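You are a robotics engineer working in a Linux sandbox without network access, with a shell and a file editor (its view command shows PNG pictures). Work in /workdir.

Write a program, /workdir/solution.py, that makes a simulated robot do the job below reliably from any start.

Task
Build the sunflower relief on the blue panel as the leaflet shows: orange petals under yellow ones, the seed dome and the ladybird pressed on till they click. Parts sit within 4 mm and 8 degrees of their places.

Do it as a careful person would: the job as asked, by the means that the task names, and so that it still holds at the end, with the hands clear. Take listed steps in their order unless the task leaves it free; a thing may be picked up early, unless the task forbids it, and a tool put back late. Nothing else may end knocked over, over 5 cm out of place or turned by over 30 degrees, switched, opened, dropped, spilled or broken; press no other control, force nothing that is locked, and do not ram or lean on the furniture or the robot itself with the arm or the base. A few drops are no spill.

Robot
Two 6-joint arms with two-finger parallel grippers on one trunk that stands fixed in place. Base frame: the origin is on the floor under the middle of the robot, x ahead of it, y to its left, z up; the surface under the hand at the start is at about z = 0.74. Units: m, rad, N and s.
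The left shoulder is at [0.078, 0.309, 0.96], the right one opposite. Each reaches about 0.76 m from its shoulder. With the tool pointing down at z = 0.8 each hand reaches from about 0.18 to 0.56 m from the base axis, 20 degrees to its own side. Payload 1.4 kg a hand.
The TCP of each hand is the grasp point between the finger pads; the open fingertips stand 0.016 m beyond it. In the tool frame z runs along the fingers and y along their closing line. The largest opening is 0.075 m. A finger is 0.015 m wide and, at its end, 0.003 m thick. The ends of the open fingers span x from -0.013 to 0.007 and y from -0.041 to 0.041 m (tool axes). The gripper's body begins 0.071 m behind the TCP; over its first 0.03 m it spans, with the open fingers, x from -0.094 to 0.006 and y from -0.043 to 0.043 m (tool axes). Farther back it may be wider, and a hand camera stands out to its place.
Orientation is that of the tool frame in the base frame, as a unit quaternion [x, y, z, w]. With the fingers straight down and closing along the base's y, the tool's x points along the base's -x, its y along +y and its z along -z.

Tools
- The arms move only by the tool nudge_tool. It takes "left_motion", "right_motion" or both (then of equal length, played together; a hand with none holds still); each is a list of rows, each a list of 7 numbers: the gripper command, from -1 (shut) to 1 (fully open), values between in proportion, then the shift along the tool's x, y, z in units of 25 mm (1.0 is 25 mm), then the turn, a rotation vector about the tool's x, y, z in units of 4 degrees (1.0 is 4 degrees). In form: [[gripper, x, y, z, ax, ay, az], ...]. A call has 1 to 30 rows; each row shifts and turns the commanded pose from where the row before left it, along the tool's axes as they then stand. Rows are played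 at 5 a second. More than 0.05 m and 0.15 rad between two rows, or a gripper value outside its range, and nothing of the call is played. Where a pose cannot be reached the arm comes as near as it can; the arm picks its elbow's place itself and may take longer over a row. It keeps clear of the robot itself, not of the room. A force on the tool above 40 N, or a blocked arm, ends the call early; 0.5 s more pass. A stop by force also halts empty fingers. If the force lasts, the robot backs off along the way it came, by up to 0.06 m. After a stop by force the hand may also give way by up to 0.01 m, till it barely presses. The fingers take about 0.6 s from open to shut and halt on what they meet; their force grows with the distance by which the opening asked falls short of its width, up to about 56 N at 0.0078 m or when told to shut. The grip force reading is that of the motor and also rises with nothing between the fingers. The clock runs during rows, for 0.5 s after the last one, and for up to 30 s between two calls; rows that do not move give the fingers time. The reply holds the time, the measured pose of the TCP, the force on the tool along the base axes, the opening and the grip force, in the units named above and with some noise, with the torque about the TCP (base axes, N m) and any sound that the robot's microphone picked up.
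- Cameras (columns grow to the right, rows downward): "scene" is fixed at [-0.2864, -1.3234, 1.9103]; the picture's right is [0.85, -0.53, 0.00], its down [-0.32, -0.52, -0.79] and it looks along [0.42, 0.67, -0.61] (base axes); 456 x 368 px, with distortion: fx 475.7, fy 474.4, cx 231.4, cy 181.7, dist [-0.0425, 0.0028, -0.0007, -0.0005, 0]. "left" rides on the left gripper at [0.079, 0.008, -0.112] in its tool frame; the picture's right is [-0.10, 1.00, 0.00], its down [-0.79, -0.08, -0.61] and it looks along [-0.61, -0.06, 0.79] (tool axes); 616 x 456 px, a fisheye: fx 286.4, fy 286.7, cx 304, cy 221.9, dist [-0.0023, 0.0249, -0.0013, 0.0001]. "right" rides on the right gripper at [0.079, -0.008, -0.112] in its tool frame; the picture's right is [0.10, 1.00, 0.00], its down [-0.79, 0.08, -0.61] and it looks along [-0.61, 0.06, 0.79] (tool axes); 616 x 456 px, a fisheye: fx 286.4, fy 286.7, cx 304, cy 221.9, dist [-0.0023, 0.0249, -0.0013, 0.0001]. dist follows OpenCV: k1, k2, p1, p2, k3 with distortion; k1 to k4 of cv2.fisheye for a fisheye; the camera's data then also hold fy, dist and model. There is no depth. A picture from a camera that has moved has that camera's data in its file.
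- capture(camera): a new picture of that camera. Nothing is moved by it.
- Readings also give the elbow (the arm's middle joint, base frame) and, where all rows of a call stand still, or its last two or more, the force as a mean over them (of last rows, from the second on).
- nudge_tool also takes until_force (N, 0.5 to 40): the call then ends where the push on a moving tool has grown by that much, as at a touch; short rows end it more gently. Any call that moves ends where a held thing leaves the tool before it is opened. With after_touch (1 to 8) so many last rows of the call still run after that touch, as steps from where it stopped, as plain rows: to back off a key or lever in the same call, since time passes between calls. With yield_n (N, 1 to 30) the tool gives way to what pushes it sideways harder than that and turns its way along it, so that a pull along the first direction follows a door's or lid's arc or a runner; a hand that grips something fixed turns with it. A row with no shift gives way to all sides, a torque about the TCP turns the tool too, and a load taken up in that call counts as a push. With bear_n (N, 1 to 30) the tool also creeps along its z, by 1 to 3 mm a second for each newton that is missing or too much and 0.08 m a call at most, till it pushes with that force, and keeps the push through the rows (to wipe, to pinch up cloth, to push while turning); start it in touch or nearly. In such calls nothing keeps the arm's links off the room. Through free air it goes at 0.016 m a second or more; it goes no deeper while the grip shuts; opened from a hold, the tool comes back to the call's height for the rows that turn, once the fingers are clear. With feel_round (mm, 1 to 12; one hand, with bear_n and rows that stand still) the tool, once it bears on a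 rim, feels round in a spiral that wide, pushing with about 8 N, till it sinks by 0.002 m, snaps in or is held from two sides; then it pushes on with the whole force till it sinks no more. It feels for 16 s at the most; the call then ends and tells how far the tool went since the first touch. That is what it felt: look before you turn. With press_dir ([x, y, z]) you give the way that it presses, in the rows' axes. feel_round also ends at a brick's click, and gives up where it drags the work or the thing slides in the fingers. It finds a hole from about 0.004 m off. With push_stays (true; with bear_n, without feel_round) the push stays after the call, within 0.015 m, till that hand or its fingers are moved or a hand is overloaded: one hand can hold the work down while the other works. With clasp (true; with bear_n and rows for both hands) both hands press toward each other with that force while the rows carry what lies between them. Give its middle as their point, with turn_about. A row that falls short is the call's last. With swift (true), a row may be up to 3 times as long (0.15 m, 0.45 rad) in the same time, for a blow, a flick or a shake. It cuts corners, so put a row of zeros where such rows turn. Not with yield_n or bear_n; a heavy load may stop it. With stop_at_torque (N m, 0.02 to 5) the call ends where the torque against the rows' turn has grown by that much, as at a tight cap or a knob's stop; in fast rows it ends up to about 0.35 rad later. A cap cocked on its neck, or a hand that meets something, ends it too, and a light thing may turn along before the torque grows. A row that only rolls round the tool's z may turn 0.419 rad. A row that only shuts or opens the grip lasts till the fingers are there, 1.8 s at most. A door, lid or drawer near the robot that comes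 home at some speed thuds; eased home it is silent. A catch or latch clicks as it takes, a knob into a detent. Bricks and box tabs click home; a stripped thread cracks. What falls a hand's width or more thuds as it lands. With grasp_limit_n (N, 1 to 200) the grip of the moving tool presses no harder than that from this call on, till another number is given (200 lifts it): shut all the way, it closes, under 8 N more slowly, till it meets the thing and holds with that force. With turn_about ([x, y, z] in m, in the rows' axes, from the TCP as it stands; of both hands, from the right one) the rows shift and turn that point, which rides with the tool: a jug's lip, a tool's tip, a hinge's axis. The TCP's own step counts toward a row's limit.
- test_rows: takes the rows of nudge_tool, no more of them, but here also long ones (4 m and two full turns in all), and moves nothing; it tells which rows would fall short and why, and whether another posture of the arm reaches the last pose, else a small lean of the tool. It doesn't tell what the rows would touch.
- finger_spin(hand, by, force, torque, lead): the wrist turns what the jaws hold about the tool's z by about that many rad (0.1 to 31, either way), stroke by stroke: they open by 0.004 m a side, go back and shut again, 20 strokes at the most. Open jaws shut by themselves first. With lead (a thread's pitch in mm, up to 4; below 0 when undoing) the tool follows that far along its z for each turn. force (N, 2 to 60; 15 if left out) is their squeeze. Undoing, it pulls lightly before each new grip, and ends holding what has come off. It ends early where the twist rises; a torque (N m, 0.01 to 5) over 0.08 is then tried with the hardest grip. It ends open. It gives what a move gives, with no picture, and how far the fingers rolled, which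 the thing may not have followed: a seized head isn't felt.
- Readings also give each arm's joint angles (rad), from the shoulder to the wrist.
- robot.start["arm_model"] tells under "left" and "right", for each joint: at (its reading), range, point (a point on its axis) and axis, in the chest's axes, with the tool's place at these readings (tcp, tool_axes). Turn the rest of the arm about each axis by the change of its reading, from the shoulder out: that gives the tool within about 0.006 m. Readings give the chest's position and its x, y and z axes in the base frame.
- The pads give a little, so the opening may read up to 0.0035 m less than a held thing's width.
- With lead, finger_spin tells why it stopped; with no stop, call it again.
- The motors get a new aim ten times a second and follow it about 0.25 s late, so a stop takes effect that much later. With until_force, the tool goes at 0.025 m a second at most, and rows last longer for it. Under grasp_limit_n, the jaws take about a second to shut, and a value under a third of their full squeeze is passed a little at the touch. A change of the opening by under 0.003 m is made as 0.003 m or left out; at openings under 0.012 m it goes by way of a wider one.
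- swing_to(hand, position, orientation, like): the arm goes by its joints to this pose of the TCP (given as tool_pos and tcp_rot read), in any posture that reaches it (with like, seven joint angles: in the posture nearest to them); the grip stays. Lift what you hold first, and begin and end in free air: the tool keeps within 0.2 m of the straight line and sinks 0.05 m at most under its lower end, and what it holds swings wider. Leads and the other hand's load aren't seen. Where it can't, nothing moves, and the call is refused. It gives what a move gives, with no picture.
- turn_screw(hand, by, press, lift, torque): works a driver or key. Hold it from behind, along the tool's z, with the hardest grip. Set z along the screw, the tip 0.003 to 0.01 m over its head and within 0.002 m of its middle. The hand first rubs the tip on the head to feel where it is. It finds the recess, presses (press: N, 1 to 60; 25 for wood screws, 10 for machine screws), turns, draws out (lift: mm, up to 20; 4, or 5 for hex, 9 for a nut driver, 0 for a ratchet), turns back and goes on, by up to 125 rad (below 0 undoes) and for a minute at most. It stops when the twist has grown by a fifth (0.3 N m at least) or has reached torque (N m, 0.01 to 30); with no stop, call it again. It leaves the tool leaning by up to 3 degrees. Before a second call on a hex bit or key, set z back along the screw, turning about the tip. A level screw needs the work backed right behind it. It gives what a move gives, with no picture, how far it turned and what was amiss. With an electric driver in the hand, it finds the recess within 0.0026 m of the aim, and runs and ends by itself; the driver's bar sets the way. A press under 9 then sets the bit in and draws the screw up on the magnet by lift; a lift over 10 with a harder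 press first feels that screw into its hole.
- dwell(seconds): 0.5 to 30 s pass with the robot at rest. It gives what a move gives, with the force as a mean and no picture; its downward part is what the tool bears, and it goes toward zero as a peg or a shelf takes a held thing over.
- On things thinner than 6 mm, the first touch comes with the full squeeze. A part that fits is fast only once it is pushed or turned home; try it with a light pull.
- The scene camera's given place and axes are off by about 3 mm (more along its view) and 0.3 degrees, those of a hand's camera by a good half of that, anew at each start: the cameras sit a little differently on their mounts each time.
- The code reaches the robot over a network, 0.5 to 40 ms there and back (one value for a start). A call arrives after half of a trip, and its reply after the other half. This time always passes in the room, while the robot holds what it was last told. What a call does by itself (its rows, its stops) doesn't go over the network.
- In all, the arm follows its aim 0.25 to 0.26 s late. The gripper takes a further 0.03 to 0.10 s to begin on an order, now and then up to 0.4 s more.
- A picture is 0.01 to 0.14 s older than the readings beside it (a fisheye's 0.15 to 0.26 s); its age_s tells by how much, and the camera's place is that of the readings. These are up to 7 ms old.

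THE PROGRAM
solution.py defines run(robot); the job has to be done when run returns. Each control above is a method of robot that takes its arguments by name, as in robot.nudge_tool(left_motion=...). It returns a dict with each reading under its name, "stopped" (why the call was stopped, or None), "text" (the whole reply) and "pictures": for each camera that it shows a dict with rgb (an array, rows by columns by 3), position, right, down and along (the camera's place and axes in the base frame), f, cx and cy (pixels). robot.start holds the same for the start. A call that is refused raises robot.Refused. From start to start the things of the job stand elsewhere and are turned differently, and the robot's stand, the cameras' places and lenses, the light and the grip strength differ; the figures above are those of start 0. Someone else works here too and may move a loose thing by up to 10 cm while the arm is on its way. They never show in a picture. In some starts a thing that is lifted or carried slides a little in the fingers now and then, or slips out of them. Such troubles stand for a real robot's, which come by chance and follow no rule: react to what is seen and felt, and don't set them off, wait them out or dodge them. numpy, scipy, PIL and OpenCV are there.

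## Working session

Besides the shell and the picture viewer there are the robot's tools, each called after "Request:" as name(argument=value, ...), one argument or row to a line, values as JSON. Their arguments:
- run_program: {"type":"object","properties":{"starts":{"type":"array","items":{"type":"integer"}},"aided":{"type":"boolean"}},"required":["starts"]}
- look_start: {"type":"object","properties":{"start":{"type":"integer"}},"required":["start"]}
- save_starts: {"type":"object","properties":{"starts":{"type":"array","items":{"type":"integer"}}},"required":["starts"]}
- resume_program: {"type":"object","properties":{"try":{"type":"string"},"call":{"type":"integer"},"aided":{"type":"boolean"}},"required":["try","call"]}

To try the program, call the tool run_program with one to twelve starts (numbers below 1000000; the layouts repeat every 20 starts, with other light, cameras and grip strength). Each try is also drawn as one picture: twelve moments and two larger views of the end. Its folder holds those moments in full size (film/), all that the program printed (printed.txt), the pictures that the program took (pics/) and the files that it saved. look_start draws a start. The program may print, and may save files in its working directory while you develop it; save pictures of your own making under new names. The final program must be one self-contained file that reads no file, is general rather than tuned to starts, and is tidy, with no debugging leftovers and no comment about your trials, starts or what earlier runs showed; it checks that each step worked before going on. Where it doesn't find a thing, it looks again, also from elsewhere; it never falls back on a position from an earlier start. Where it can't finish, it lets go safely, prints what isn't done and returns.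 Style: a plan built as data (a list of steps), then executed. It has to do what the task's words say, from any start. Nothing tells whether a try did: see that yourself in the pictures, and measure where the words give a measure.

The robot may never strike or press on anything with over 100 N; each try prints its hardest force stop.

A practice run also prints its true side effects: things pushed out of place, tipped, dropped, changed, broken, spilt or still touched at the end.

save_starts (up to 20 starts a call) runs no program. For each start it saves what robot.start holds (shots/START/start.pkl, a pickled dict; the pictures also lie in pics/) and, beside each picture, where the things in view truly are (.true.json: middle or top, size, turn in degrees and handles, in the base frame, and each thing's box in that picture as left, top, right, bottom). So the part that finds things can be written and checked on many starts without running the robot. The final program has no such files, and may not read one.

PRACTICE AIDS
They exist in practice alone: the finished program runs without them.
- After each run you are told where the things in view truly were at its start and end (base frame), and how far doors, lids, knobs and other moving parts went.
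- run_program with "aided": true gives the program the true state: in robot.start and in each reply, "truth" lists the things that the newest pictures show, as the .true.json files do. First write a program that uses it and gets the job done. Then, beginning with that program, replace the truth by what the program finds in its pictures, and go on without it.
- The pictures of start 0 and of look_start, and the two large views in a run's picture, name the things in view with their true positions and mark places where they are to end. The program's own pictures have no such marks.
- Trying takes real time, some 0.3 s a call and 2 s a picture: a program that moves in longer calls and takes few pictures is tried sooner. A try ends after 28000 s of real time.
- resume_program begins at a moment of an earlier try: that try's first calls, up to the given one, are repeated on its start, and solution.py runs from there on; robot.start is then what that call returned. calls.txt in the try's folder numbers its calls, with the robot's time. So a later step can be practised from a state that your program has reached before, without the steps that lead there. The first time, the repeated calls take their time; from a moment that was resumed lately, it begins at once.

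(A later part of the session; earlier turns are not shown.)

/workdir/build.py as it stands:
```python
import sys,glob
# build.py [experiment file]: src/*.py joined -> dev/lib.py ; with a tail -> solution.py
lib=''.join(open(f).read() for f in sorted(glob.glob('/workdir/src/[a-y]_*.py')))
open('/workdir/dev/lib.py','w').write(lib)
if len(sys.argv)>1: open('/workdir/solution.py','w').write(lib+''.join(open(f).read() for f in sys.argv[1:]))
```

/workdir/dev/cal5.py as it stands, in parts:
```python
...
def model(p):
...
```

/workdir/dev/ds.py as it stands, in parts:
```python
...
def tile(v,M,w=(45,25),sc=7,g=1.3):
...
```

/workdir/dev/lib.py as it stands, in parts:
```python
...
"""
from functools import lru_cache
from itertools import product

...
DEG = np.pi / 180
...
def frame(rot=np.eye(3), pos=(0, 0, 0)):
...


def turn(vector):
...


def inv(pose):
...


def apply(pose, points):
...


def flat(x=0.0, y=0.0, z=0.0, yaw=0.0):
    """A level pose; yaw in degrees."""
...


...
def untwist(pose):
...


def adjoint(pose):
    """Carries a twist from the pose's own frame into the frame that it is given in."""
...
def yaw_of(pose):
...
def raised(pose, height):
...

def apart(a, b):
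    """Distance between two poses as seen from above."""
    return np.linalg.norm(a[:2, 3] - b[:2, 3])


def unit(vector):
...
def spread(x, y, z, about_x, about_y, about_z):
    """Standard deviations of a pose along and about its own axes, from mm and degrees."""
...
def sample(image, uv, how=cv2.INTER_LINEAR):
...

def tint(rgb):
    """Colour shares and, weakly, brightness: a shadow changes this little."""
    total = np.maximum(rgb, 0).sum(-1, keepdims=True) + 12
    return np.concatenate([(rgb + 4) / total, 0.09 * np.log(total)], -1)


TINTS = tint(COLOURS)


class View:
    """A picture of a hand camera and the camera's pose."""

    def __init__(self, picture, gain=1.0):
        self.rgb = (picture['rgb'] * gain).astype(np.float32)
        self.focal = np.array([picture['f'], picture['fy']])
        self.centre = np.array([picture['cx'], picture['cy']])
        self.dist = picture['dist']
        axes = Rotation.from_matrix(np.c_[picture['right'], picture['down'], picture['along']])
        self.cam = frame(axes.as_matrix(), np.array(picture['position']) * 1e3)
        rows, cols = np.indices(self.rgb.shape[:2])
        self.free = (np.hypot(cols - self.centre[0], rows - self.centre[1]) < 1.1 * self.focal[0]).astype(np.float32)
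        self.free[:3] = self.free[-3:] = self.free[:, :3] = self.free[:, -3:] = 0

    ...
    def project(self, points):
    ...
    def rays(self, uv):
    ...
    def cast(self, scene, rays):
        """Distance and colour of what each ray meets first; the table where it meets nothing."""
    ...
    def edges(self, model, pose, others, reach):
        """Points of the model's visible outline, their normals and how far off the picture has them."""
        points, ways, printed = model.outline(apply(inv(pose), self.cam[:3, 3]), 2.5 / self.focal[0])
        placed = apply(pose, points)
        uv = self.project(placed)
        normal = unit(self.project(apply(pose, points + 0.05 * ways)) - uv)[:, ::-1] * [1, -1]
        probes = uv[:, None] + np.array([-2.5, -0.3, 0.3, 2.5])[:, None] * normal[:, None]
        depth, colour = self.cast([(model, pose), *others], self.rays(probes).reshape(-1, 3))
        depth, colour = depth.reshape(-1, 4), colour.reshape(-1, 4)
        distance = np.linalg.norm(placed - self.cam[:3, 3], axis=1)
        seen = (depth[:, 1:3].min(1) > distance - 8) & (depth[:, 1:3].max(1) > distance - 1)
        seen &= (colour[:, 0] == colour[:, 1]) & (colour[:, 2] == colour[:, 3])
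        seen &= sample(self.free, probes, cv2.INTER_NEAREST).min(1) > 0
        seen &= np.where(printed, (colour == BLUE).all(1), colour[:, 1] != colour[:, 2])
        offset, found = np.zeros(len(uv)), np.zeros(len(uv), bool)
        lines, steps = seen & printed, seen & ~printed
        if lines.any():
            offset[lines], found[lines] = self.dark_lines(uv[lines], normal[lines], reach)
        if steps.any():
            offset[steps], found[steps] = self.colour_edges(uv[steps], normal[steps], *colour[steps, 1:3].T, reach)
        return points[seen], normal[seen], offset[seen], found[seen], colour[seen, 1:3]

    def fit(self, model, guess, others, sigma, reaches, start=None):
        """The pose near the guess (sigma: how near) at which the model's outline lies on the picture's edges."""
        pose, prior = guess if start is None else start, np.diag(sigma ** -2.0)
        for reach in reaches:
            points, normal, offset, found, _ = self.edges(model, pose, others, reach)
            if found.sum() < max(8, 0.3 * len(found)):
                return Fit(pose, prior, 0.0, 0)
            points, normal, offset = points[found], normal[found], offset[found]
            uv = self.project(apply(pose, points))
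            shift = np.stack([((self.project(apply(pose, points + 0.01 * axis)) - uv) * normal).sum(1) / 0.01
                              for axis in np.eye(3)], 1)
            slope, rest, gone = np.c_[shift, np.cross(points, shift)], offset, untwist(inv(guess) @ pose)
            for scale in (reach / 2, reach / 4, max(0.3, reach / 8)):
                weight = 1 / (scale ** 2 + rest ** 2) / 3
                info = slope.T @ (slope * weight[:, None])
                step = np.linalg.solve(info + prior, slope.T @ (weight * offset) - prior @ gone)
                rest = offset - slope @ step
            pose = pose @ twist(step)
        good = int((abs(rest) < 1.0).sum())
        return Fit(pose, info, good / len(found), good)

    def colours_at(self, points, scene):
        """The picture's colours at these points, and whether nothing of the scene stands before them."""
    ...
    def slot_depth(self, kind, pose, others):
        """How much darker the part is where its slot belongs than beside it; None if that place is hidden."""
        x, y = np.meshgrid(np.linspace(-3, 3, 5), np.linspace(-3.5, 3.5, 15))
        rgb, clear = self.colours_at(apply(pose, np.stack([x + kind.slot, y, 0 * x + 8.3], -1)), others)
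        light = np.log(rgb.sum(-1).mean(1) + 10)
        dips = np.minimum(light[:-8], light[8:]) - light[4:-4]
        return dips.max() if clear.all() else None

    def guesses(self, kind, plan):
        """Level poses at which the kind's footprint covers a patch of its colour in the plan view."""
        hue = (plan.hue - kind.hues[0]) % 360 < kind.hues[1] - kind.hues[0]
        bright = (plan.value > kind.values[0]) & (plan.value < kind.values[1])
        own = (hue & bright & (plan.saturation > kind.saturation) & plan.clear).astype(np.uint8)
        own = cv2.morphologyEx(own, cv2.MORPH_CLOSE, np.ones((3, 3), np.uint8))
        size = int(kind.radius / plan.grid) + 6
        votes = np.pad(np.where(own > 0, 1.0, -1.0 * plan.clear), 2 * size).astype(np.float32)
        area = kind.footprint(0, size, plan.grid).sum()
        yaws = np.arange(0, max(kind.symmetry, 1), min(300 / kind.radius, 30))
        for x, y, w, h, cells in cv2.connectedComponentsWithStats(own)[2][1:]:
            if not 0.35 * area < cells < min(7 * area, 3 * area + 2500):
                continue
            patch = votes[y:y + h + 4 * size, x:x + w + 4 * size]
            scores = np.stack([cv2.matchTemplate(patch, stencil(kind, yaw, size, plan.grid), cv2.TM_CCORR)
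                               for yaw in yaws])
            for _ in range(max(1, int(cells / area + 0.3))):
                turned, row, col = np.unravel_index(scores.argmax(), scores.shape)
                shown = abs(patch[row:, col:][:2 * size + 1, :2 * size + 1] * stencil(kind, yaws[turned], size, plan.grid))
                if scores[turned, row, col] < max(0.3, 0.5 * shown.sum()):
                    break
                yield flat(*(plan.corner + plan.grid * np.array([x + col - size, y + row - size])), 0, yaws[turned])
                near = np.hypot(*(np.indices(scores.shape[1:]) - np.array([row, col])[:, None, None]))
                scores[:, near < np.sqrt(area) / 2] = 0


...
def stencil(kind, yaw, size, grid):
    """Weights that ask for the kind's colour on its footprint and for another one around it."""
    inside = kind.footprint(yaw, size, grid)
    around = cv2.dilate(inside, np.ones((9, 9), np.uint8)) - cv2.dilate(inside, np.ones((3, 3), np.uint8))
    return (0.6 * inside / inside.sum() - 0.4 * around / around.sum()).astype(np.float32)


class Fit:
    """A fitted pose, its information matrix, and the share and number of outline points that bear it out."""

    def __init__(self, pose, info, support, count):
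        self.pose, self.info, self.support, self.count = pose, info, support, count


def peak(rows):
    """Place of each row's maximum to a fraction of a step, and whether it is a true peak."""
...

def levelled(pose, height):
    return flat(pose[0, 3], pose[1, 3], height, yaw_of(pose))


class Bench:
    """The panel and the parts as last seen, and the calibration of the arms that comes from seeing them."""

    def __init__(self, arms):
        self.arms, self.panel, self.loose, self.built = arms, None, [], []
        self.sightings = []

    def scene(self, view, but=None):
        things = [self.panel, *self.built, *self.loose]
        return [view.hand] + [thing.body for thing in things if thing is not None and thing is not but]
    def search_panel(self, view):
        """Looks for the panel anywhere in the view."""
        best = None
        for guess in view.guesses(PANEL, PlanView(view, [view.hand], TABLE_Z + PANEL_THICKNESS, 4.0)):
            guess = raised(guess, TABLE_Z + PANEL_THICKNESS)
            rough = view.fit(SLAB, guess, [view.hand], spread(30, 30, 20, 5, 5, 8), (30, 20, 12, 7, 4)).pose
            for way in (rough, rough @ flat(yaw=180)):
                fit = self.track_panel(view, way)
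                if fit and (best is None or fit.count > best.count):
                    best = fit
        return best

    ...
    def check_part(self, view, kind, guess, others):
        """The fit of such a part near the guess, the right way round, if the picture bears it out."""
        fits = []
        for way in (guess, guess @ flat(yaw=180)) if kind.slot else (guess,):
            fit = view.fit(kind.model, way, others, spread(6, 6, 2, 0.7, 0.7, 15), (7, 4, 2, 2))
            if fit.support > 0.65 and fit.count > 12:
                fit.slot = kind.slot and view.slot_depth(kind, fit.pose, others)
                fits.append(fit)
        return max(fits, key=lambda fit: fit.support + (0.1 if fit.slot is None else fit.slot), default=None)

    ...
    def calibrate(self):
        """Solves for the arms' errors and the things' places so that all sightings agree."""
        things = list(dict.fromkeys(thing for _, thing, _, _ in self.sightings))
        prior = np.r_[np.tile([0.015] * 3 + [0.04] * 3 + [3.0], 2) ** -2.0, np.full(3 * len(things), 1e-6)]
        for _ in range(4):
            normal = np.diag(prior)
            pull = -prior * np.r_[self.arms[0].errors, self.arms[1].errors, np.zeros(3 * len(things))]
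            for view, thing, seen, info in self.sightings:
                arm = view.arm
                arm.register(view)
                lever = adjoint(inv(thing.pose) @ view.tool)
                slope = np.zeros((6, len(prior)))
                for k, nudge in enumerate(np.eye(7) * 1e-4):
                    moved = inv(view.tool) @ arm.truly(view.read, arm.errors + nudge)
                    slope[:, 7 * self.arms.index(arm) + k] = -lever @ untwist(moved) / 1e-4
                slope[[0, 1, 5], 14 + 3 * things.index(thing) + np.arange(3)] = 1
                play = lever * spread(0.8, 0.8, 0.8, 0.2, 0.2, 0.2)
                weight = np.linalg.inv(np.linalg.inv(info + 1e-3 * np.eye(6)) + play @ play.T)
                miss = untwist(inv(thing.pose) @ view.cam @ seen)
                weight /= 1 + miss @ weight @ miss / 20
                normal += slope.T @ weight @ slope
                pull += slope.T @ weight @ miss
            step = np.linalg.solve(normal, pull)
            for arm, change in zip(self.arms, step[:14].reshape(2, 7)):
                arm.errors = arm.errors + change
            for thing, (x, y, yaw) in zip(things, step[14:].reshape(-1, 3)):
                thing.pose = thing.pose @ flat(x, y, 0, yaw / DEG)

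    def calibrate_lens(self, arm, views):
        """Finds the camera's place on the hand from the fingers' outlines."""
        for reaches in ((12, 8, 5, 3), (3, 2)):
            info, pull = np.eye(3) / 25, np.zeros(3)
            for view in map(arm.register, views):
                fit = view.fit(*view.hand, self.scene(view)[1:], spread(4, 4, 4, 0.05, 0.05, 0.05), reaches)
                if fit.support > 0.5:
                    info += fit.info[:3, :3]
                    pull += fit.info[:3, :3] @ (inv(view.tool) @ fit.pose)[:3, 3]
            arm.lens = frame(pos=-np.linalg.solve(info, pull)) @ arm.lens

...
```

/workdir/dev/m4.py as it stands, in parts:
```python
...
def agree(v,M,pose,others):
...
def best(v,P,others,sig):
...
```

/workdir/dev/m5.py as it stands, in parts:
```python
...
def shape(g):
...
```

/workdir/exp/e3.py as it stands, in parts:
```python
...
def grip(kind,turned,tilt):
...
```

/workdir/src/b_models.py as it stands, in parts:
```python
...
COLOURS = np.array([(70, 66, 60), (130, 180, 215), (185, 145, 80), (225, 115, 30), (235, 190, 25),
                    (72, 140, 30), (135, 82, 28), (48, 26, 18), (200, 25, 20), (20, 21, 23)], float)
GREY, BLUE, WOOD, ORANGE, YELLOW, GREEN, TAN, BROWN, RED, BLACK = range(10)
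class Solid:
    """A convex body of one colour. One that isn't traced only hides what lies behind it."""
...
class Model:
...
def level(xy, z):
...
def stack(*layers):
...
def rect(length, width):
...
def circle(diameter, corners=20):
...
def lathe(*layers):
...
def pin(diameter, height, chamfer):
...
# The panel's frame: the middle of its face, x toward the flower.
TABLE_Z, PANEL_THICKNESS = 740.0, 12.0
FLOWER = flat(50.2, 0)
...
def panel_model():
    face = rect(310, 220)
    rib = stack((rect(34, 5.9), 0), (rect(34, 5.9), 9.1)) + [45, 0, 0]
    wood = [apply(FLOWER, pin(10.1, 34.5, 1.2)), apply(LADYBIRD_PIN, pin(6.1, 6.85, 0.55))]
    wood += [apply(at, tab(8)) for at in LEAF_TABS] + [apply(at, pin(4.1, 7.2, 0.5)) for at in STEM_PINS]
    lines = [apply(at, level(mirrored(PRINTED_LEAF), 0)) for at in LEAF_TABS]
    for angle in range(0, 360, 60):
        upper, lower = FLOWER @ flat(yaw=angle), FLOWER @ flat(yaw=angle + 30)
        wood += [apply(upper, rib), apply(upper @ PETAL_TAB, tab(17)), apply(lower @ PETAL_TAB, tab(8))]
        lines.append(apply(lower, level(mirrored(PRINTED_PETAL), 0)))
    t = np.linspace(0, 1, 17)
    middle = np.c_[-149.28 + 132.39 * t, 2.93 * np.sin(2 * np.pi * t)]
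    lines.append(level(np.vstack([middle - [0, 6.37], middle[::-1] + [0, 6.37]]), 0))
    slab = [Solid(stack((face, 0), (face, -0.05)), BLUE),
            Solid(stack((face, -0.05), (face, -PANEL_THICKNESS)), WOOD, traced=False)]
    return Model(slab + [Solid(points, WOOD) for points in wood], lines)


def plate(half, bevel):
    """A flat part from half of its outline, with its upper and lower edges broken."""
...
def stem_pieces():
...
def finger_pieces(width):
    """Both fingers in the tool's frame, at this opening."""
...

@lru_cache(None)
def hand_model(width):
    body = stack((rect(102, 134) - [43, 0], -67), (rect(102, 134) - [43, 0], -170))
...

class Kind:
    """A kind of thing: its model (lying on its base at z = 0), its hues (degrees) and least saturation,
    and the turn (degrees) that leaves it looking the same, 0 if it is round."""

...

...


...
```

```bash
cd /workdir; cp -r src src_old; cp dev/lib.py dev/lib_old.py; python - <<'E'
def sub(p,*pairs):
    s=open(p).read()
    for a,b in pairs:
        assert s.count(a)==1,(p,a[:60],s.count(a))
        s=s.replace(a,b)
    open(p,'w').write(s)
sub('src/a_geom.py',("from functools import lru_cache\n","from collections import Counter, namedtuple\nfrom functools import lru_cache\n"),
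('''def apart(a, b):''','''def levelled(pose, height):
    return flat(pose[0, 3], pose[1, 3], height, yaw_of(pose))


def apart(a, b):'''))
s=open('src/b_models.py').read()
a=s.index('class Kind:')
s=s[:a]+'''def surface(corners, spacing):
    """Points about so far apart all over the convex body with these corners."""
    hull, found = ConvexHull(corners), []
    for triangle in hull.points[hull.simplices]:
        n = int(2 * np.ptp(triangle, axis=0).max() / spacing) + 1
        i, j = np.nonzero(np.tri(n + 1)[::-1])
        found.append(np.c_[i, j, n - i - j] @ triangle / n)
    points = np.vstack([hull.points, *found])
    return points[np.unique((points / spacing).round(), axis=0, return_index=True)[1]]


BALL = lathe((0.8, -0.92), (1.7, -0.5), (2, 0), (1.7, 0.5), (0.8, 0.92))
HAND_BULK = np.vstack([surface(stack((rect(120, 110) - [44, 0], -64), (rect(120, 110) - [44, 0], -125)), 12),
                       surface(lathe((90, -125), (90, -240)) - [44, 0, 0], 18), surface(34 * BALL + [86, 0, -121], 10)])


@lru_cache(None)
def hand_points(opening):
    """The hand's surface with a margin, in the tool's frame."""
    fingers = [surface(piece + [0, 0, TIP_EXTRA], spacing) for piece, spacing in zip(finger_pieces(opening + 3), (3, 8) * 2)]
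    return np.vstack([*fingers, HAND_BULK])


def fingertip_at(rot, point, band):
    """The tool's pose in which the fingers' lowest band (so many mm high) is centred over the point and down to it."""
    face = surface(finger_pieces(0)[0] + [0, 0, TIP_EXTRA], 1.0)
    face = np.vstack([face, face * [1, -1, 1]]) @ rot.T
    lowest = face[:, 2].min()
    return frame(rot, point - np.r_[face[face[:, 2] < lowest + band, :2].mean(0), lowest])


class Kind:
    """A kind of thing.

    model: it lies on its base at z = 0. hues, saturation, values: its range of colour.
    symmetry: the turn (degrees) that leaves it the same, 0 if it is round.
    sockets: where it takes a tab or a pin. grip: the place along x, the width and the turn at which it is held.
    """

    def __init__(self, name, model, hues, saturation, symmetry, grip=(0, 0, 0), sockets=((0, 0),), values=(0.6, 99)):
        self.name, self.model, self.hues, self.saturation, self.values = name, model, hues, saturation, values
        self.symmetry, self.sockets, self.width = symmetry, level(sockets, 0), grip[1]
        self.slot = sockets[0][0] if len(sockets) == 1 else 0
        corners = np.vstack([solid.points for solid in model.solids])
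        self.radius, self.height = np.linalg.norm(corners[:, :2], axis=1).max(), corners[:, 2].max()
        self.points = np.vstack([surface(solid.points, max(5, self.radius / 10)) for solid in model.solids])
        self.turns = [flat(yaw=yaw) for yaw in range(0, 360, symmetry or 30)]
        self.grips = [flat(grip[0], yaw=grip[2] + way) @ TILTED[tilt]
                      for way in ((0, 180) if symmetry == 360 else (0,)) for tilt in TILTED]

    def like(self, pose, other):
        """The pose, turned by the kind's symmetry to lie most like the other."""
        yaw = yaw_of(inv(pose) @ other)
        return pose @ flat(yaw=self.symmetry * round(yaw / self.symmetry) if self.symmetry else yaw)

    def footprint(self, yaw, size, grid):
        """The thing from above, on a square of so many cells from its middle to its edge."""
        mask = np.zeros((2 * size + 1, 2 * size + 1), np.uint8)
        for solid in self.model.solids:
            paint(mask, apply(flat(yaw=yaw), solid.points)[:, :2] / grid + size, 1)
        return mask


def paint(image, cells, value):
    cv2.fillConvexPoly(image, cv2.convexHull((cells * 16).round().astype(np.int32)), float(value), shift=4)


def coloured(colour, *pieces):
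    return Model([Solid(points, colour) for points in pieces])


def ladybird_pattern():
    """Points on the ladybird's shell, the ways they face, and which of them are black."""
    scales, heights = np.array(LADYBIRD_LAYERS + ((0, 15.3),)).T
    rings = np.arange(0.6, 4.9, 0.2)
    layers = zip(np.interp(rings, range(len(scales)), scales), np.interp(rings, range(len(scales)), heights))
    points = stack(*[(circle(scale, 72), z) for scale, z in layers]) * LADYBIRD_SIZE + LADYBIRD_MIDDLE
    spots = np.array([(-6.3, 5.4, 12.2), (5.2, 5.7, 12.3), (-1.3, 10, 9)])
    on_spot = np.linalg.norm(np.c_[points[:, 0], abs(points[:, 1]), points[:, 2]][:, None] - spots, axis=2).min(1) < 1.6
    return points, unit(points - [0, 0, 4]), on_spot | (abs(points[:, 1]) < 0.35) | (points[:, 0] > 10.5)


DOWN = np.diag([-1.0, 1.0, -1.0])
TIP_EXTRA = 1.8  # the fingers touch this much beyond their visible ends
TILTED = {tilt: fingertip_at(turn([0, -tilt * DEG, 0]) @ DOWN, np.zeros(3), 5) for tilt in (-30, -20, -10, 0, 10, 20, 30, 40)}

PETAL_SHAPE = plate(((-40, 4.24), (-27, 8.74), (-14, 13.18), (-7, 14.69), (0, 15.41), (7, 15), (14, 13.55),
                     (21, 11.12), (28, 8.01), (35, 4.11), (40.06, 0)), 0.75)
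LEAF_SHAPE = plate(((-36.5, 4.56), (-34, 8.68), (-30, 13.21), (-25, 16.95), (-19, 19.54), (-12, 20.7), (-5, 20.85),
                    (2, 19.53), (10, 16.81), (20, 11.78), (29, 5.94), (36.67, 0)), 1.0)
RING_SHAPE = stack((circle(57.7, 32), 0), (circle(58, 32), 7.1), (circle(56.1, 32), 8.4))
DOME_SHAPE = lathe((33.9, 0), (34.4, 8.4), (31, 12), (24.1, 14.4), (12, 16.5))
LADYBIRD_LAYERS = ((0.95, 0), (1, 6.9), (0.9, 10.55), (0.7, 12.7), (0.35, 14.9))
LADYBIRD_SIZE, LADYBIRD_MIDDLE = (24.5, 21.5, 1), (-0.45, 0, 0)
LADYBIRD_HEAD = lathe((0.9, 0), (1, 3.2), (0.9, 6.4), (0.65, 8.6), (0.3, 9.8)) * [8.9, 12.5, 1] + [9.8, 0, 0]
LADYBIRD_MODEL = Model([Solid(lathe(*LADYBIRD_LAYERS) * LADYBIRD_SIZE + LADYBIRD_MIDDLE, RED), Solid(LADYBIRD_HEAD, BLACK)])
LADYBIRD_PATTERN = ladybird_pattern()

PANEL = Kind('panel', panel_model(), (180, 240), 0.15, 360)
STEM = Kind('stem', coloured(GREEN, *stem_pieces()), (65, 125), 0.2, 180, (0, 12.8, -7.9), ((-49.6, 2.1), (49.6, -2.1)))
LEAF = Kind('leaf', coloured(GREEN, LEAF_SHAPE), (60, 125), 0.25, 360, (-8, 41.7, 0), ((-24.56, 0),))
ORANGE_PETAL = Kind('orange petal', coloured(ORANGE, PETAL_SHAPE), (8, 36), 0.4, 360, (2.5, 30.8, 0), ((-30, 0),))
YELLOW_PETAL = Kind('yellow petal', coloured(YELLOW, PETAL_SHAPE), (38, 64), 0.4, 360, (1.5, 30.8, 0), ((-30, 0),))
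RING = Kind('seed ring', coloured(TAN, RING_SHAPE), (12, 52), 0.4, 0, (0, 58, 0))
DOME = Kind('seed dome', coloured(BROWN, DOME_SHAPE), (-25, 40), 0.27, 0, (0, 34.3, 0), values=(0, 1.4))
LADYBIRD = Kind('ladybird', LADYBIRD_MODEL, (-20, 14), 0.5, 360, (-0.5, 21.4, 0))
SLAB = Model(PANEL.model.solids[:2])
PARTS = (STEM, LEAF, ORANGE_PETAL, YELLOW_PETAL, RING, DOME, LADYBIRD)

'''
open('src/b_models.py','w').write(s)
s=open('src/c_vision.py').read()
a=s.index('    def guesses(self, kind, plan):'); b=s.index('@lru_cache(None)\ndef stencil')
s=s[:a]+'''    def ladybird_yaw(self, pose, others, yaws):
        """Of these turns of the pose, the one at which the spots, the seam and the head match best."""
        points, normals, black = LADYBIRD_PATTERN
        red, clear = self.colours_at(np.stack([apply(pose @ flat(yaw=yaw), points) for yaw in yaws]), others)
        scores = []
        for yaw, light, shown in zip(yaws, red[..., 0], clear):
            eye = apply(inv(pose @ flat(yaw=yaw)), self.cam[:3, 3])
            shown &= (unit(eye - points) * normals).sum(1) > 0.35
            dark = 1 - np.minimum(light / (np.percentile(light[shown], 40) + 1), 1) if shown.any() else light
            scores.append(unit(dark[shown] - dark[shown].mean()) @ unit(black[shown] - black[shown].mean()) if shown.any() else 0)
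        return yaws[np.argmax(scores)]

    def table_colour(self):
        """The colour of the bare table, which is the darker share of what lies in front of the robot."""
        x, y = np.meshgrid(np.arange(300, 700, 6.0), np.arange(-550, 350, 6.0))
        points = np.stack([x, y, 0 * x + TABLE_Z], -1)
        rgb, clear = self.colours_at(points, [self.hand])
        rgb = rgb[clear & (unit(points - self.cam[:3, 3])[..., 2] < -0.5)]
        return np.median(rgb[np.argsort(rgb.sum(1))[len(rgb) // 10:len(rgb) // 2]], 0)

    def clutter_votes(self, known):
        """For each pixel: 1 where it shows something unknown, -3 where the table or a known thing, else 0."""
        rows, cols = self.free.shape
        uv = np.stack(np.meshgrid(np.arange(1.5, cols, 4), np.arange(1.5, rows, 4)), -1)

        def covered(scene):
            mask = (self.cast(scene, self.rays(uv).reshape(-1, 3))[0] < np.inf).reshape(uv.shape[:2])
            return cv2.resize(cv2.dilate(mask.astype(np.uint8), square(5)), (cols, rows)) > 0

        hsv = cv2.cvtColor(cv2.GaussianBlur(self.rgb, (5, 5), 0) + 8, cv2.COLOR_RGB2HSV)
        shown = (self.free > 0) & ~covered([self.hand])
        odd = ((hsv[..., 2] > 1.7 * COLOURS[GREY].max() + 14) | (hsv[..., 1] > 0.28)) & shown & ~covered(known)
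        odd = cv2.dilate(cv2.morphologyEx(odd.astype(np.uint8), cv2.MORPH_OPEN, square(3)), square(7))
        return np.where(odd > 0, 1.0, -3.0 * shown).astype(np.float32)


class PlanView:
    """A picture laid out on a level plane, as hue, saturation and brightness against the table's."""

    def __init__(self, view, scene, height, grid):
        self.grid, self.corner = grid, view.cam[:2, 3] - 450
        x, y = np.meshgrid(*(np.arange(0, 900, grid) + start for start in self.corner))
        points = np.stack([x, y, np.full(x.shape, height)], -1)
        clear = view.colours_at(points[::2, ::2], scene)[1].astype(np.uint8)
        clear = cv2.erode(cv2.resize(clear, x.shape[::-1], interpolation=cv2.INTER_NEAREST), square(3))
        self.clear = (clear > 0) & (unit(points - view.cam[:3, 3])[..., 2] < -0.33)
        hsv = cv2.cvtColor(cv2.GaussianBlur(sample(view.rgb, view.project(points)), (3, 3), 0) + 2, cv2.COLOR_RGB2HSV)
        self.hue, self.saturation, self.value = hsv[..., 0], hsv[..., 1], hsv[..., 2] / COLOURS[GREY].max()

    def coloured_like(self, kind):
        hue = (self.hue - kind.hues[0]) % 360 < kind.hues[1] - kind.hues[0]
        bright = (self.value > kind.values[0]) & (self.value < kind.values[1])
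        return (hue & bright & (self.saturation > kind.saturation) & self.clear).astype(np.uint8)

    def lacks(self, kind, pose):
        """Whether the place is in plain sight and the kind's colour isn't there."""
        cells = (apply(pose, kind.points)[None, :, :2] - self.corner) / self.grid
        near = cv2.dilate(self.coloured_like(kind), square(9))
        return sample(cv2.erode(self.clear.astype(np.uint8), square(9)), cells).all() and sample(near, cells).mean() < 0.4

    def guesses(self, kind, gaps=3):
        """Level poses at which the kind's footprint covers a patch of its colour, with gaps of so many cells filled."""
        own = cv2.morphologyEx(self.coloured_like(kind), cv2.MORPH_CLOSE, square(gaps))
        size = int(kind.radius / self.grid) + 6
        votes = np.pad(np.where(own > 0, 1.0, -1.0 * self.clear), 2 * size).astype(np.float32)
        area = kind.footprint(0, size, self.grid).sum()
        yaws = np.arange(0, max(kind.symmetry, 1), min(300 / kind.radius, 30))
        stencils = [stencil(kind, yaw, size, self.grid) for yaw in yaws]
        for x, y, w, h, cells in cv2.connectedComponentsWithStats(own)[2][1:]:
            if not 0.35 * area < cells < min(7 * area, 3 * area + 2500):
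                continue
            patch = votes[y:y + h + 4 * size, x:x + w + 4 * size]
            scores = np.stack([cv2.matchTemplate(patch, weights, cv2.TM_CCORR) for weights in stencils])
            for _ in range(max(1, int(cells / area + 0.3))):
                turned, row, col = np.unravel_index(scores.argmax(), scores.shape)
                shown = abs(patch[row:, col:][:2 * size + 1, :2 * size + 1] * stencils[turned])
                if scores[turned, row, col] < max(0.3, 0.5 * shown.sum()):
                    break
                yield flat(*(self.corner + self.grid * np.array([x + col - size, y + row - size])), 0, yaws[turned])
                near = np.hypot(*(np.indices(scores.shape[1:]) - np.array([row, col])[:, None, None]))
                scores[:, near < np.sqrt(area) / 2] = 0


'''+s[b:]
s=s.replace("cv2.dilate(inside, np.ones((9, 9), np.uint8)) - cv2.dilate(inside, np.ones((3, 3), np.uint8))","cv2.dilate(inside, square(9)) - cv2.dilate(inside, square(3))")
s=s.replace('''def tint(rgb):''','''def square(side):
    return np.ones((side, side), np.uint8)


def tint(rgb):''')
s=s.replace('''class Fit:
    """A fitted pose, its information matrix, and the share and number of outline points that bear it out."""

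    def __init__(self, pose, info, support, count):
        self.pose, self.info, self.support, self.count = pose, info, support, count


''','')
s=s.replace('''TINTS = tint(COLOURS)
''','''TINTS = tint(COLOURS)

# A fitted pose, its information matrix, and the share and the number of outline points that bear it out.
Fit = namedtuple('Fit', 'pose info support count')
''')
s=s.replace("def __init__(self, picture, gain=1.0):","def __init__(self, picture, gain=1.0):")
s=s.replace('''        return points[seen], normal[seen], offset[seen], found[seen], colour[seen, 1:3]''','''        return points[seen], normal[seen], offset[seen], found[seen]''').replace("points, normal, offset, found, _ = self.edges","points, normal, offset, found = self.edges")
s=s.replace('''than beside it; None if that place is hidden."""''','''than beside it; a middling value if it is hidden."""''').replace("return dips.max() if clear.all() else None","return dips.max() if clear.all() else 0.1")
open('src/c_vision.py','w').write(s)
E
cat > src/d_arm.py <<'E'

# ---------------------------------------------------------------- arms

# Joints, the same for both arms: heading, shoulder, elbow, wrist pitch, wrist lean and roll.
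UPPER_ARM, FOREARM, FOREARM_KINK = 264.0, np.hypot(245, 60), np.arctan2(60, 245)
SHOULDER_OUT, WRIST_DROP, WRIST_TO_TCP = 20.0, 74.0, np.array([44, 0, 166.3])
LOWEST = np.array([-2.5, -1.53, 0.25, -1.53, -1.53, -2.05])
HIGHEST = np.array([2.5, 2.05, 2.8, 1.53, 1.53, 2.05])
FULL_OPENING = 75.0


class Trouble(Exception):
    """Something didn't go as meant, so the builder has to look again and plan anew."""


def attitude(heading, pitch, lean, roll):
    return turn([0, 0, heading]) @ turn([0, -pitch, 0]) @ turn([lean, 0, 0]) @ DOWN @ turn([0, 0, roll])


class Arm:
    """One arm. Its methods take and give true poses: the readings, put right by its calibration."""

    def __init__(self, robot, side):
        self.robot, self.side = robot, side
        self.root = np.array([60.0, 300.0 if side == 'left' else -300.0, 960.0])
        self.errors = np.zeros(7)  # of the six joint readings and of the height
        self.gain = np.ones(3, np.float32)  # of the camera's colours
        self.clicks = 0
        self.take(robot.start)
        self.aim, self.opening = self.read, FULL_OPENING
        self.lens = self.lens_as_read = inv(self.read) @ View(robot.start['pictures'][side]).cam

    def take(self, reply):
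        value = lambda name: reply[f'{self.side}_{name}']
        self.read = frame(Rotation.from_quat(value('tcp_rot')).as_matrix(), np.array(value('tool_pos')) * 1e3)
        self.width, self.angles = value('width') * 1e3, value('joint angles')
        self.force = np.array(reply.get(f'{self.side}_mean force', value('ft_force')))
        self.clicks += any(sound in str(reply.get('heard')) for sound in ('snap', 'click'))

    def links(self, joints):
        """The places of the elbow and the wrist, and the tool's pose."""
        heading, shoulder, elbow, wrist, lean, roll = joints
        pitch = np.pi - shoulder - elbow - FOREARM_KINK - wrist
        way = lambda slope: np.array([np.sin(slope) * np.cos(heading), np.sin(slope) * np.sin(heading), np.cos(slope)])
        middle = self.root + SHOULDER_OUT * way(np.pi / 2) + UPPER_ARM * way(shoulder)
        end = middle + FOREARM * way(shoulder + elbow)
        rot = attitude(heading, pitch, lean, roll)
        return middle, end, frame(rot, end + WRIST_DROP * way(np.pi - pitch) + rot @ WRIST_TO_TCP)

    def joints(self, pose):
        """The joints that give this pose; the elbow's angle is negative where the arm is too short."""
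        wrist = pose[:3, 3] - pose[:3, :3] @ WRIST_TO_TCP - self.root
        heading = np.arctan2(wrist[1], wrist[0])
        along = turn([0, 0, -heading]) @ pose[:3, 2]
        lean, pitch = np.arcsin(along[1]), np.arctan2(along[0], -along[2])
        out = np.hypot(*wrist[:2]) - WRIST_DROP * np.sin(pitch) - SHOULDER_OUT
        up = wrist[2] + WRIST_DROP * np.cos(pitch)
        cosine = (out ** 2 + up ** 2 - UPPER_ARM ** 2 - FOREARM ** 2) / (2 * UPPER_ARM * FOREARM)
        elbow = np.arccos(max(cosine, -1)) if cosine < 1 else 1 - cosine
        shoulder = np.arctan2(out, up) - np.arctan2(FOREARM * np.sin(elbow), UPPER_ARM + FOREARM * np.cos(elbow))
        x = attitude(heading, pitch, lean, 0).T @ pose[:3, 0]
        return np.array([heading, shoulder, elbow, np.pi - pitch - shoulder - elbow - FOREARM_KINK, lean,
                         np.arctan2(x[1], x[0])])

    def truly(self, read, nudge=0.0):
        errors = self.errors + nudge
        return raised(self.links(self.joints(read) + errors[:6])[2], errors[6])

    def readings(self, pose):
        """What the joints read when the tool truly has this pose."""
        return self.joints(raised(pose, -self.errors[6])) - self.errors[:6]

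    def room(self, pose):
        """How far (rad) the joints stay from their limits at this pose."""
        joints = self.readings(pose)
        return min((joints - LOWEST).min(), (HIGHEST - joints).min())

    @property
    def pose(self):
        return self.truly(self.read)

    @property
    def lag(self):
        """How far the joints rest behind their aim."""
        return self.joints(self.aim) - self.joints(self.read)

    def posture(self, heading, radius, height, pitch=0.0, lean=0.0, roll=0.0):
        """The tool's pose from its place around the arm's root and its attitude in degrees."""
        place = [*(self.root[:2] + radius * np.array([np.cos(heading * DEG), np.sin(heading * DEG)])), height]
        return frame(attitude(*np.radians([heading, pitch, lean, roll])), place)

    def path(self, start, joints, stride):
        """Poses along a joint move, which is bent to change its height evenly; a short one is made straight."""
        first, end = self.joints(start), self.links(joints)[2]
        length = np.linalg.norm(end[:3, 3] - start[:3, 3])
        count = int(max(1.2 * length / stride, np.linalg.norm(joints - first) / 0.1) + 1)
        even = slice(0 if length < 150 else 2, 3)
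        for share in np.arange(1, count + 1) / count:
            pose = self.links(first + share * (joints - first))[2]
            pose[even, 3] = start[even, 3] + share * (end[even, 3] - start[even, 3])
            yield pose

    def row(self, aim):
        step, self.aim = untwist(inv(self.aim) @ aim), aim
        return [2 * self.opening / FULL_OPENING - 1, *(step[:3] / 25).tolist(), *(step[3:] / DEG / 4).tolist()]

    def play(self, rows, rest):
        """Plays the rows and lets the arm come to rest."""
        rows = rows + [self.row(self.aim)] * rest
        for first in range(0, len(rows), 30):
            reply = self.robot.nudge_tool(**{f'{self.side}_motion': rows[first:first + 30]})
            self.take(reply)
            if reply['stopped']:
                self.take(self.robot.dwell(seconds=1.0))
                self.aim = self.read
                raise Trouble(f'the {self.side} arm stopped: {reply["stopped"]}')

    def move(self, *poses, stride=30.0, lag=0.0, rest=2):
        """Through these poses at so many mm a row, with the joints aimed beyond them by the lag."""
        self.play([self.row(aim) for pose in poses for aim in self.path(self.aim, self.readings(pose) + lag, stride)], rest)

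    def set_opening(self, opening):
        self.opening = float(np.clip(opening, 0, FULL_OPENING))
        self.play([], rest=3)

    def restate_aim(self):
        """In free air, gives the arm its present pose outright, for a stop leaves its aim unknown."""
        self.aim = self.read
        self.take(self.robot.swing_to(hand=self.side, position=(self.aim[:3, 3] / 1e3).tolist(), like=list(self.angles),
                                      orientation=Rotation.from_matrix(self.aim[:3, :3]).as_quat().tolist()))

    def look(self):
        view = View(self.robot.capture(camera=self.side)['pictures'][self.side], self.gain)
        view.arm, view.read, view.width = self, view.cam @ inv(self.lens_as_read), round(self.width * 4) / 4
        return self.register(view)

    def register(self, view):
        """Gives a view the camera's pose and the hand as the calibration now has them."""
        view.tool = self.truly(view.read)
        view.cam, view.hand = view.tool @ self.lens, (hand_model(view.width), view.tool)
        return view

E
cat > src/e_world.py <<'E'

# ---------------------------------------------------------------- what lies where

class Thing:
    """A thing at one place. evidence: the outline points seen of it there. tries: the moves begun on it."""

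    def __init__(self, kind, pose):
        self.kind, self.pose, self.evidence, self.tries = kind, pose, 0, Counter()

    def matches(self, kind, pose, gate):
        turned = abs(yaw_of(inv(self.pose) @ kind.like(pose, self.pose)))
        return kind is self.kind and apart(pose, self.pose) < gate and turned < (3 if kind is PANEL else 20)

    def clashes(self, other):
        """Whether the two take up the same room."""
        if apart(self.pose, other.pose) > self.kind.radius + other.kind.radius:
            return False
        points = apply(inv(other.pose) @ self.pose, self.kind.points * [0.8, 0.6, 0] + [0, 0, self.kind.height / 2])
        return any(((points @ solid.planes[:, :3].T + solid.planes[:, 3]).max(1) < -1).any()
                   for solid in other.kind.model.solids)


# A thing as one picture had it: the arm and its reading, the thing's pose from the camera and how sure that is.
Sighting = namedtuple('Sighting', 'arm read thing seen info')


def check_part(view, kind, guess, others, sigma=spread(6, 6, 3, 0.7, 0.7, 15)):
    """The fit of such a part near the guess, the right way round, if the picture bears it out."""
    fits = [view.fit(kind.model, way, others, sigma, (7, 4, 2, 2))
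            for way in ((guess, guess @ flat(yaw=180)) if kind.slot else (guess,))]
    if kind is LADYBIRD and fits[0].count:
        for yaws in (np.arange(0, 360, 8), np.arange(-20, 21, 2)):
            way = fits[0].pose @ flat(yaw=view.ladybird_yaw(fits[0].pose, others, yaws))
            fits = [view.fit(kind.model, way, others, np.minimum(sigma, spread(3, 3, 3, 5, 5, 0.3)), (4, 2, 2))]
    merit = lambda fit: fit.support + (view.slot_depth(kind, fit.pose, others) if kind.slot else 0)
    return max((fit for fit in fits if fit.support > 0.65 and fit.count > 12), key=merit, default=None)


class Bench:
    """The panel and the parts as last seen, and the calibration of the arms that comes from seeing them."""

    def __init__(self, arms):
        self.arms, self.panel, self.relief = arms, None, PANEL.model
        self.loose, self.sightings, self.survey = [], [], []
        self.clutter = self.kit_area = None

    def scene(self, view, panel=None):
        return [view.hand, (self.relief, self.panel.pose if panel is None else panel)]

    def add_to_relief(self, kind, pose):
        solids = [Solid(apply(pose, solid.points), solid.colour) for solid in kind.model.solids]
        self.relief = Model(self.relief.solids + solids, self.relief.lines)

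    def track_panel(self, view, guess, others=(), reaches=(12, 7, 4, 2, 2)):
        fit = view.fit(self.relief, guess, [view.hand, *others], spread(5, 5, 4, 1, 1, 1), reaches)
        return fit if fit.support > 0.62 and fit.count > 100 else None

    def search_panel(self, view, others=()):
        """Looks for the panel anywhere in the view."""
        fits, scene = [], [view.hand, *others]
        for guess in PlanView(view, scene, PANEL_Z, 4.0).guesses(PANEL, gaps=11):
            rough = view.fit(SLAB, raised(guess, PANEL_Z), scene, spread(30, 30, 20, 5, 5, 8), (30, 20, 12, 7, 4)).pose
            fits += [self.track_panel(view, way, others) for way in (rough, rough @ flat(yaw=180))]
        return max(filter(None, fits), key=lambda fit: fit.count, default=None)

    def find_panel(self, view, others=(), gate=10):
        """The panel's pose in this view, or None. Its place is entered anew if it has been moved."""
        fit = (self.panel and self.track_panel(view, self.panel.pose, others)) or self.search_panel(view, others)
        if fit is None:
            return None
        if not self.panel or (gate and not self.panel.matches(PANEL, fit.pose, gate)):
            self.panel = Thing(PANEL, levelled(fit.pose, PANEL_Z))
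        self.note(view, self.panel, fit)
        return fit.pose

    def search_parts(self, view, plan, others):
        """Every part that the view shows clearly on the table."""
        fits = [(kind, check_part(view, kind, raised(guess, TABLE_Z), others))
                for kind in PARTS for guess in plan.guesses(kind)]
        return [(kind, fit) for kind, fit in fits if fit]

    def note(self, view, thing, fit):
        pose = thing.kind.like(fit.pose, thing.pose)
        turned = adjoint(inv(fit.pose) @ pose)
        self.sightings.append(Sighting(view.arm, view.read, thing, inv(view.cam) @ pose, turned.T @ fit.info @ turned))
        thing.evidence += fit.count

    def enter(self, view, kind, fit, gate=12):
        """Notes a part that was seen, as a known one if one lay there."""
        thing = next((thing for thing in self.loose if thing.matches(kind, fit.pose, gate)), None)
        if thing is None:
            thing = Thing(kind, levelled(fit.pose, TABLE_Z))
            self.loose.append(thing)
        self.note(view, thing, fit)
        return thing

    def weed(self, first=None):
        """Of parts that take up the same room, keeps the one that was seen best."""
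        kept = []
        for thing in sorted(self.loose, key=lambda thing: (thing is not first, -thing.evidence)):
            if not any(thing.clashes(other) or other.clashes(thing) for other in kept):
                kept.append(thing)
        self.loose = kept

    def observe(self, view, others=()):
        """Brings the loose parts up to date with a view, and gives the fits of those that it shows."""
        others = [*self.scene(view), *others]
        plan = PlanView(view, others, TABLE_Z + 5, 2.0)
        seen = {self.enter(view, kind, fit): fit for kind, fit in self.search_parts(view, plan, others)}
        self.loose = [thing for thing in self.loose if thing in seen or not plan.lacks(thing.kind, thing.pose)]
        return seen

    def likeliest(self, kind, count):
        return sorted((thing for thing in self.loose if thing.kind is kind), key=lambda thing: -thing.evidence)[:count]

    def calibrate(self, rounds=3):
        """Solves for the arms' errors and the things' places so that all sightings agree."""
        things = {thing: 14 + 3 * i for i, thing in enumerate(dict.fromkeys(seen.thing for seen in self.sightings))}
        prior = np.r_[np.tile([0.015] * 3 + [0.04] * 3 + [3.0], 2), np.tile([1e3, 1e3, 0.2], len(things))] ** -2.0
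        for _ in range(rounds):
            normal, stances = np.diag(prior), {}
            pull = -prior * np.r_[self.arms[0].errors, self.arms[1].errors, np.zeros(3 * len(things))]
            for arm, read, thing, seen, info in self.sightings:
                if id(read) not in stances:
                    tool = arm.truly(read)
                    stances[id(read)] = tool, np.stack([untwist(inv(tool) @ arm.truly(read, nudge)) / 1e-4
                                                        for nudge in np.eye(7) * 1e-4], 1)
                tool, motions = stances[id(read)]
                lever = adjoint(inv(thing.pose) @ tool)
                slope = np.c_[-lever @ motions, np.eye(6)[:, [0, 1, 5]]]
                play = lever * spread(0.8, 0.8, 0.8, 0.2, 0.2, 0.2)
                weight = np.linalg.inv(np.linalg.inv(info + 1e-3 * np.eye(6)) + play @ play.T)
                miss = untwist(inv(thing.pose) @ tool @ arm.lens @ seen)
                weight /= 1 + miss @ weight @ miss / 20
                at = np.r_[7 * self.arms.index(arm) + np.arange(7), things[thing] + np.arange(3)]
                normal[np.ix_(at, at)] += slope.T @ weight @ slope
                pull[at] += slope.T @ weight @ miss
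            step = np.linalg.solve(normal, pull)
            for arm, change in zip(self.arms, step[:14].reshape(2, 7)):
                arm.errors = arm.errors + change
            for thing, (x, y, yaw) in zip(things, step[14:].reshape(-1, 3)):
                thing.pose = thing.pose @ flat(x, y, 0, yaw / DEG)

    def calibrate_lens(self, arm):
        """Finds the camera's place on the hand from the fingers' outlines."""
        for reaches in ((12, 8, 5, 3), (3, 2)):
            info, pull = np.eye(3) / 25, np.zeros(3)
            for view in (arm.register(view) for view in self.survey if view.arm is arm):
                others = self.scene(view)[1:] if self.panel else []
                fit = view.fit(*view.hand, others, spread(4, 4, 4, 0.05, 0.05, 0.05), reaches)
                if fit.support > 0.5:
                    info += fit.info[:3, :3]
                    pull += fit.info[:3, :3] @ (inv(view.tool) @ fit.pose)[:3, 3]
            arm.lens = frame(pos=-np.linalg.solve(info, pull)) @ arm.lens

    def balance(self, arm):
        """Evens out the brightness and the colour cast of this arm's pictures, by the table's grey."""
        views = [view for view in self.survey if view.arm is arm]
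        gain = (COLOURS[GREY] / np.median([view.table_colour() for view in views], 0)).astype(np.float32)
        arm.gain = arm.gain * gain
        for view in views:
            view.rgb *= gain

    def study(self, views):
        """Finds the panel and the parts in the views of a survey and calibrates the arms on them."""
        self.survey += views
        for arm in self.arms:
            self.balance(arm)
            self.calibrate_lens(arm)
        waiting = list(self.survey)
        for view in self.survey * 2:
            if view in waiting and self.find_panel(view.arm.register(view), gate=None) is not None:
                waiting.remove(view)
                self.calibrate()
        if not self.panel:
            return
        for arm in self.arms:
            self.calibrate_lens(arm)
        self.calibrate()
        found, of_panel = [], self.sightings
        for view in self.survey:
            others = self.scene(view.arm.register(view))
            found += [(view, kind, fit._replace(pose=inv(view.cam) @ fit.pose))
                      for kind, fit in self.search_parts(view, PlanView(view, others, TABLE_Z + 5, 2.0), others)]
        for gate in (25, 18):
            self.loose, self.sightings = [], list(of_panel)
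            for view, kind, fit in sorted(found, key=lambda entry: -entry[2].count):
                self.enter(view, kind, fit._replace(pose=view.arm.register(view).cam @ fit.pose), gate)
            self.calibrate()
        self.weed()
        self.kit_area = np.vstack([apply(self.panel.pose, PANEL.points), *(thing.pose[:3, 3] for thing in self.well_seen())])

    def well_seen(self):
        """The things, now or earlier, that more than one picture has shown."""
        return [thing for thing, count in Counter(seen.thing for seen in self.sightings).items() if count > 1]

    def map_clutter(self):
        """Heights of all else on the bench: what the survey's pictures can't show to be empty."""
        known = [(thing.kind.model, thing.pose) for thing in self.well_seen()]
        votes = [view.arm.register(view).clutter_votes(known) for view in self.survey]
        x, y = np.meshgrid(*(start + MAP_GRID * np.arange(1.5, cells, 4) for start, cells in zip(MAP_CORNER, MAP_CELLS)))
        heights, solid = np.full(x.shape, TABLE_Z, np.float32), np.ones(x.shape, bool)
        for z in TABLE_Z + np.arange(6, 300, 12):
            if solid.any():
                points = level(np.c_[x[solid], y[solid]], z)[None]
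                solid[solid] = sum(sample(vote, view.project(points), cv2.INTER_NEAREST)[0]
                                   for view, vote in zip(self.survey, votes)) > 0
                heights[solid] = z + 6
        self.clutter = cv2.resize(heights, MAP_CELLS, interpolation=cv2.INTER_NEAREST)


MAP_CORNER, MAP_GRID, MAP_CELLS = np.array([0, -800]), 2.0, (500, 760)
ROBOT_BULK = [stack((rect(316, 946), 830), (rect(316, 946), 897))]
ROBOT_BULK += [lathe((130, 897), (130, 1050)) + [60, y, 0] for y in (-300, 300)]


class Terrain:
    """The heights of everything on the bench and of the robot's own shelf, with one thing left out if wanted."""

    def __init__(self, bench, but=None):
        bodies = [(bench.relief, bench.panel.pose)]
        bodies += [(thing.kind.model, thing.pose) for thing in bench.loose if thing is not but]
        solids = [apply(pose, solid.points) for model, pose in bodies for solid in model.solids] + ROBOT_BULK
        heights = np.zeros_like(bench.clutter)
        for points in sorted(solids, key=lambda points: points[:, 2].max()):
            paint(heights, self.cells(points), points[:, 2].max())
        self.heights = np.maximum(heights, bench.clutter)

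    @staticmethod
    def cells(points):
        return (points[..., :2] - MAP_CORNER) / MAP_GRID

    def read(self, image, points):
        cells = self.cells(points).round().astype(int).clip(0, np.array(MAP_CELLS) - 1)
        return image[cells[..., 1], cells[..., 0]]

    def overlap(self, points):
        """How far the lowest of the points is under the surface; negative if all are clear."""
        return float((self.read(self.heights, points) - points[..., 2]).max())

    def free_spots(self, kind, area, margin):
        """Poses within the area at which such a part and the fingers beside it have a margin all round."""
        inside = np.zeros(self.heights.shape, np.uint8)
        paint(inside, self.cells(area), 1)
        room = MAP_GRID * cv2.distanceTransform((self.heights <= TABLE_Z).astype(np.uint8), cv2.DIST_L2, 3)
        places = MAP_CORNER + MAP_GRID * 8 * np.argwhere(inside[::8, ::8])[:, ::-1]
        fingers = [apply(kind.grips[3], [0, side * (kind.width / 2 + 6), 0]) for side in (1, -1)]
        outline = np.vstack([kind.points[kind.points[:, 2] < 1.5], *fingers])
        for yaw in range(0, kind.symmetry or 1, 20):
            clear = self.read(room, places[:, None] + apply(flat(yaw=yaw), outline)[:, :2]).min(1) >= margin
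            yield from (flat(x, y, TABLE_Z, yaw) for x, y in places[clear])

E
python - <<'E'
p='/workdir/src/b_models.py'; s=open(p).read()
s=s.replace("TABLE_Z, PANEL_THICKNESS = 740.0, 12.0","TABLE_Z, PANEL_Z = 740.0, 752.0").replace("(face, -PANEL_THICKNESS)","(face, TABLE_Z - PANEL_Z)")
open(p,'w').write(s)
E
python build.py; cd dev; time python -c "
from lib import *
print(len(hand_points(40)),[len(k.points) for k in PARTS+(PANEL,)],LADYBIRD_PATTERN[2].mean()); print([(t,g[:3,3].round(1)) for t,g in TILTED.items()])"
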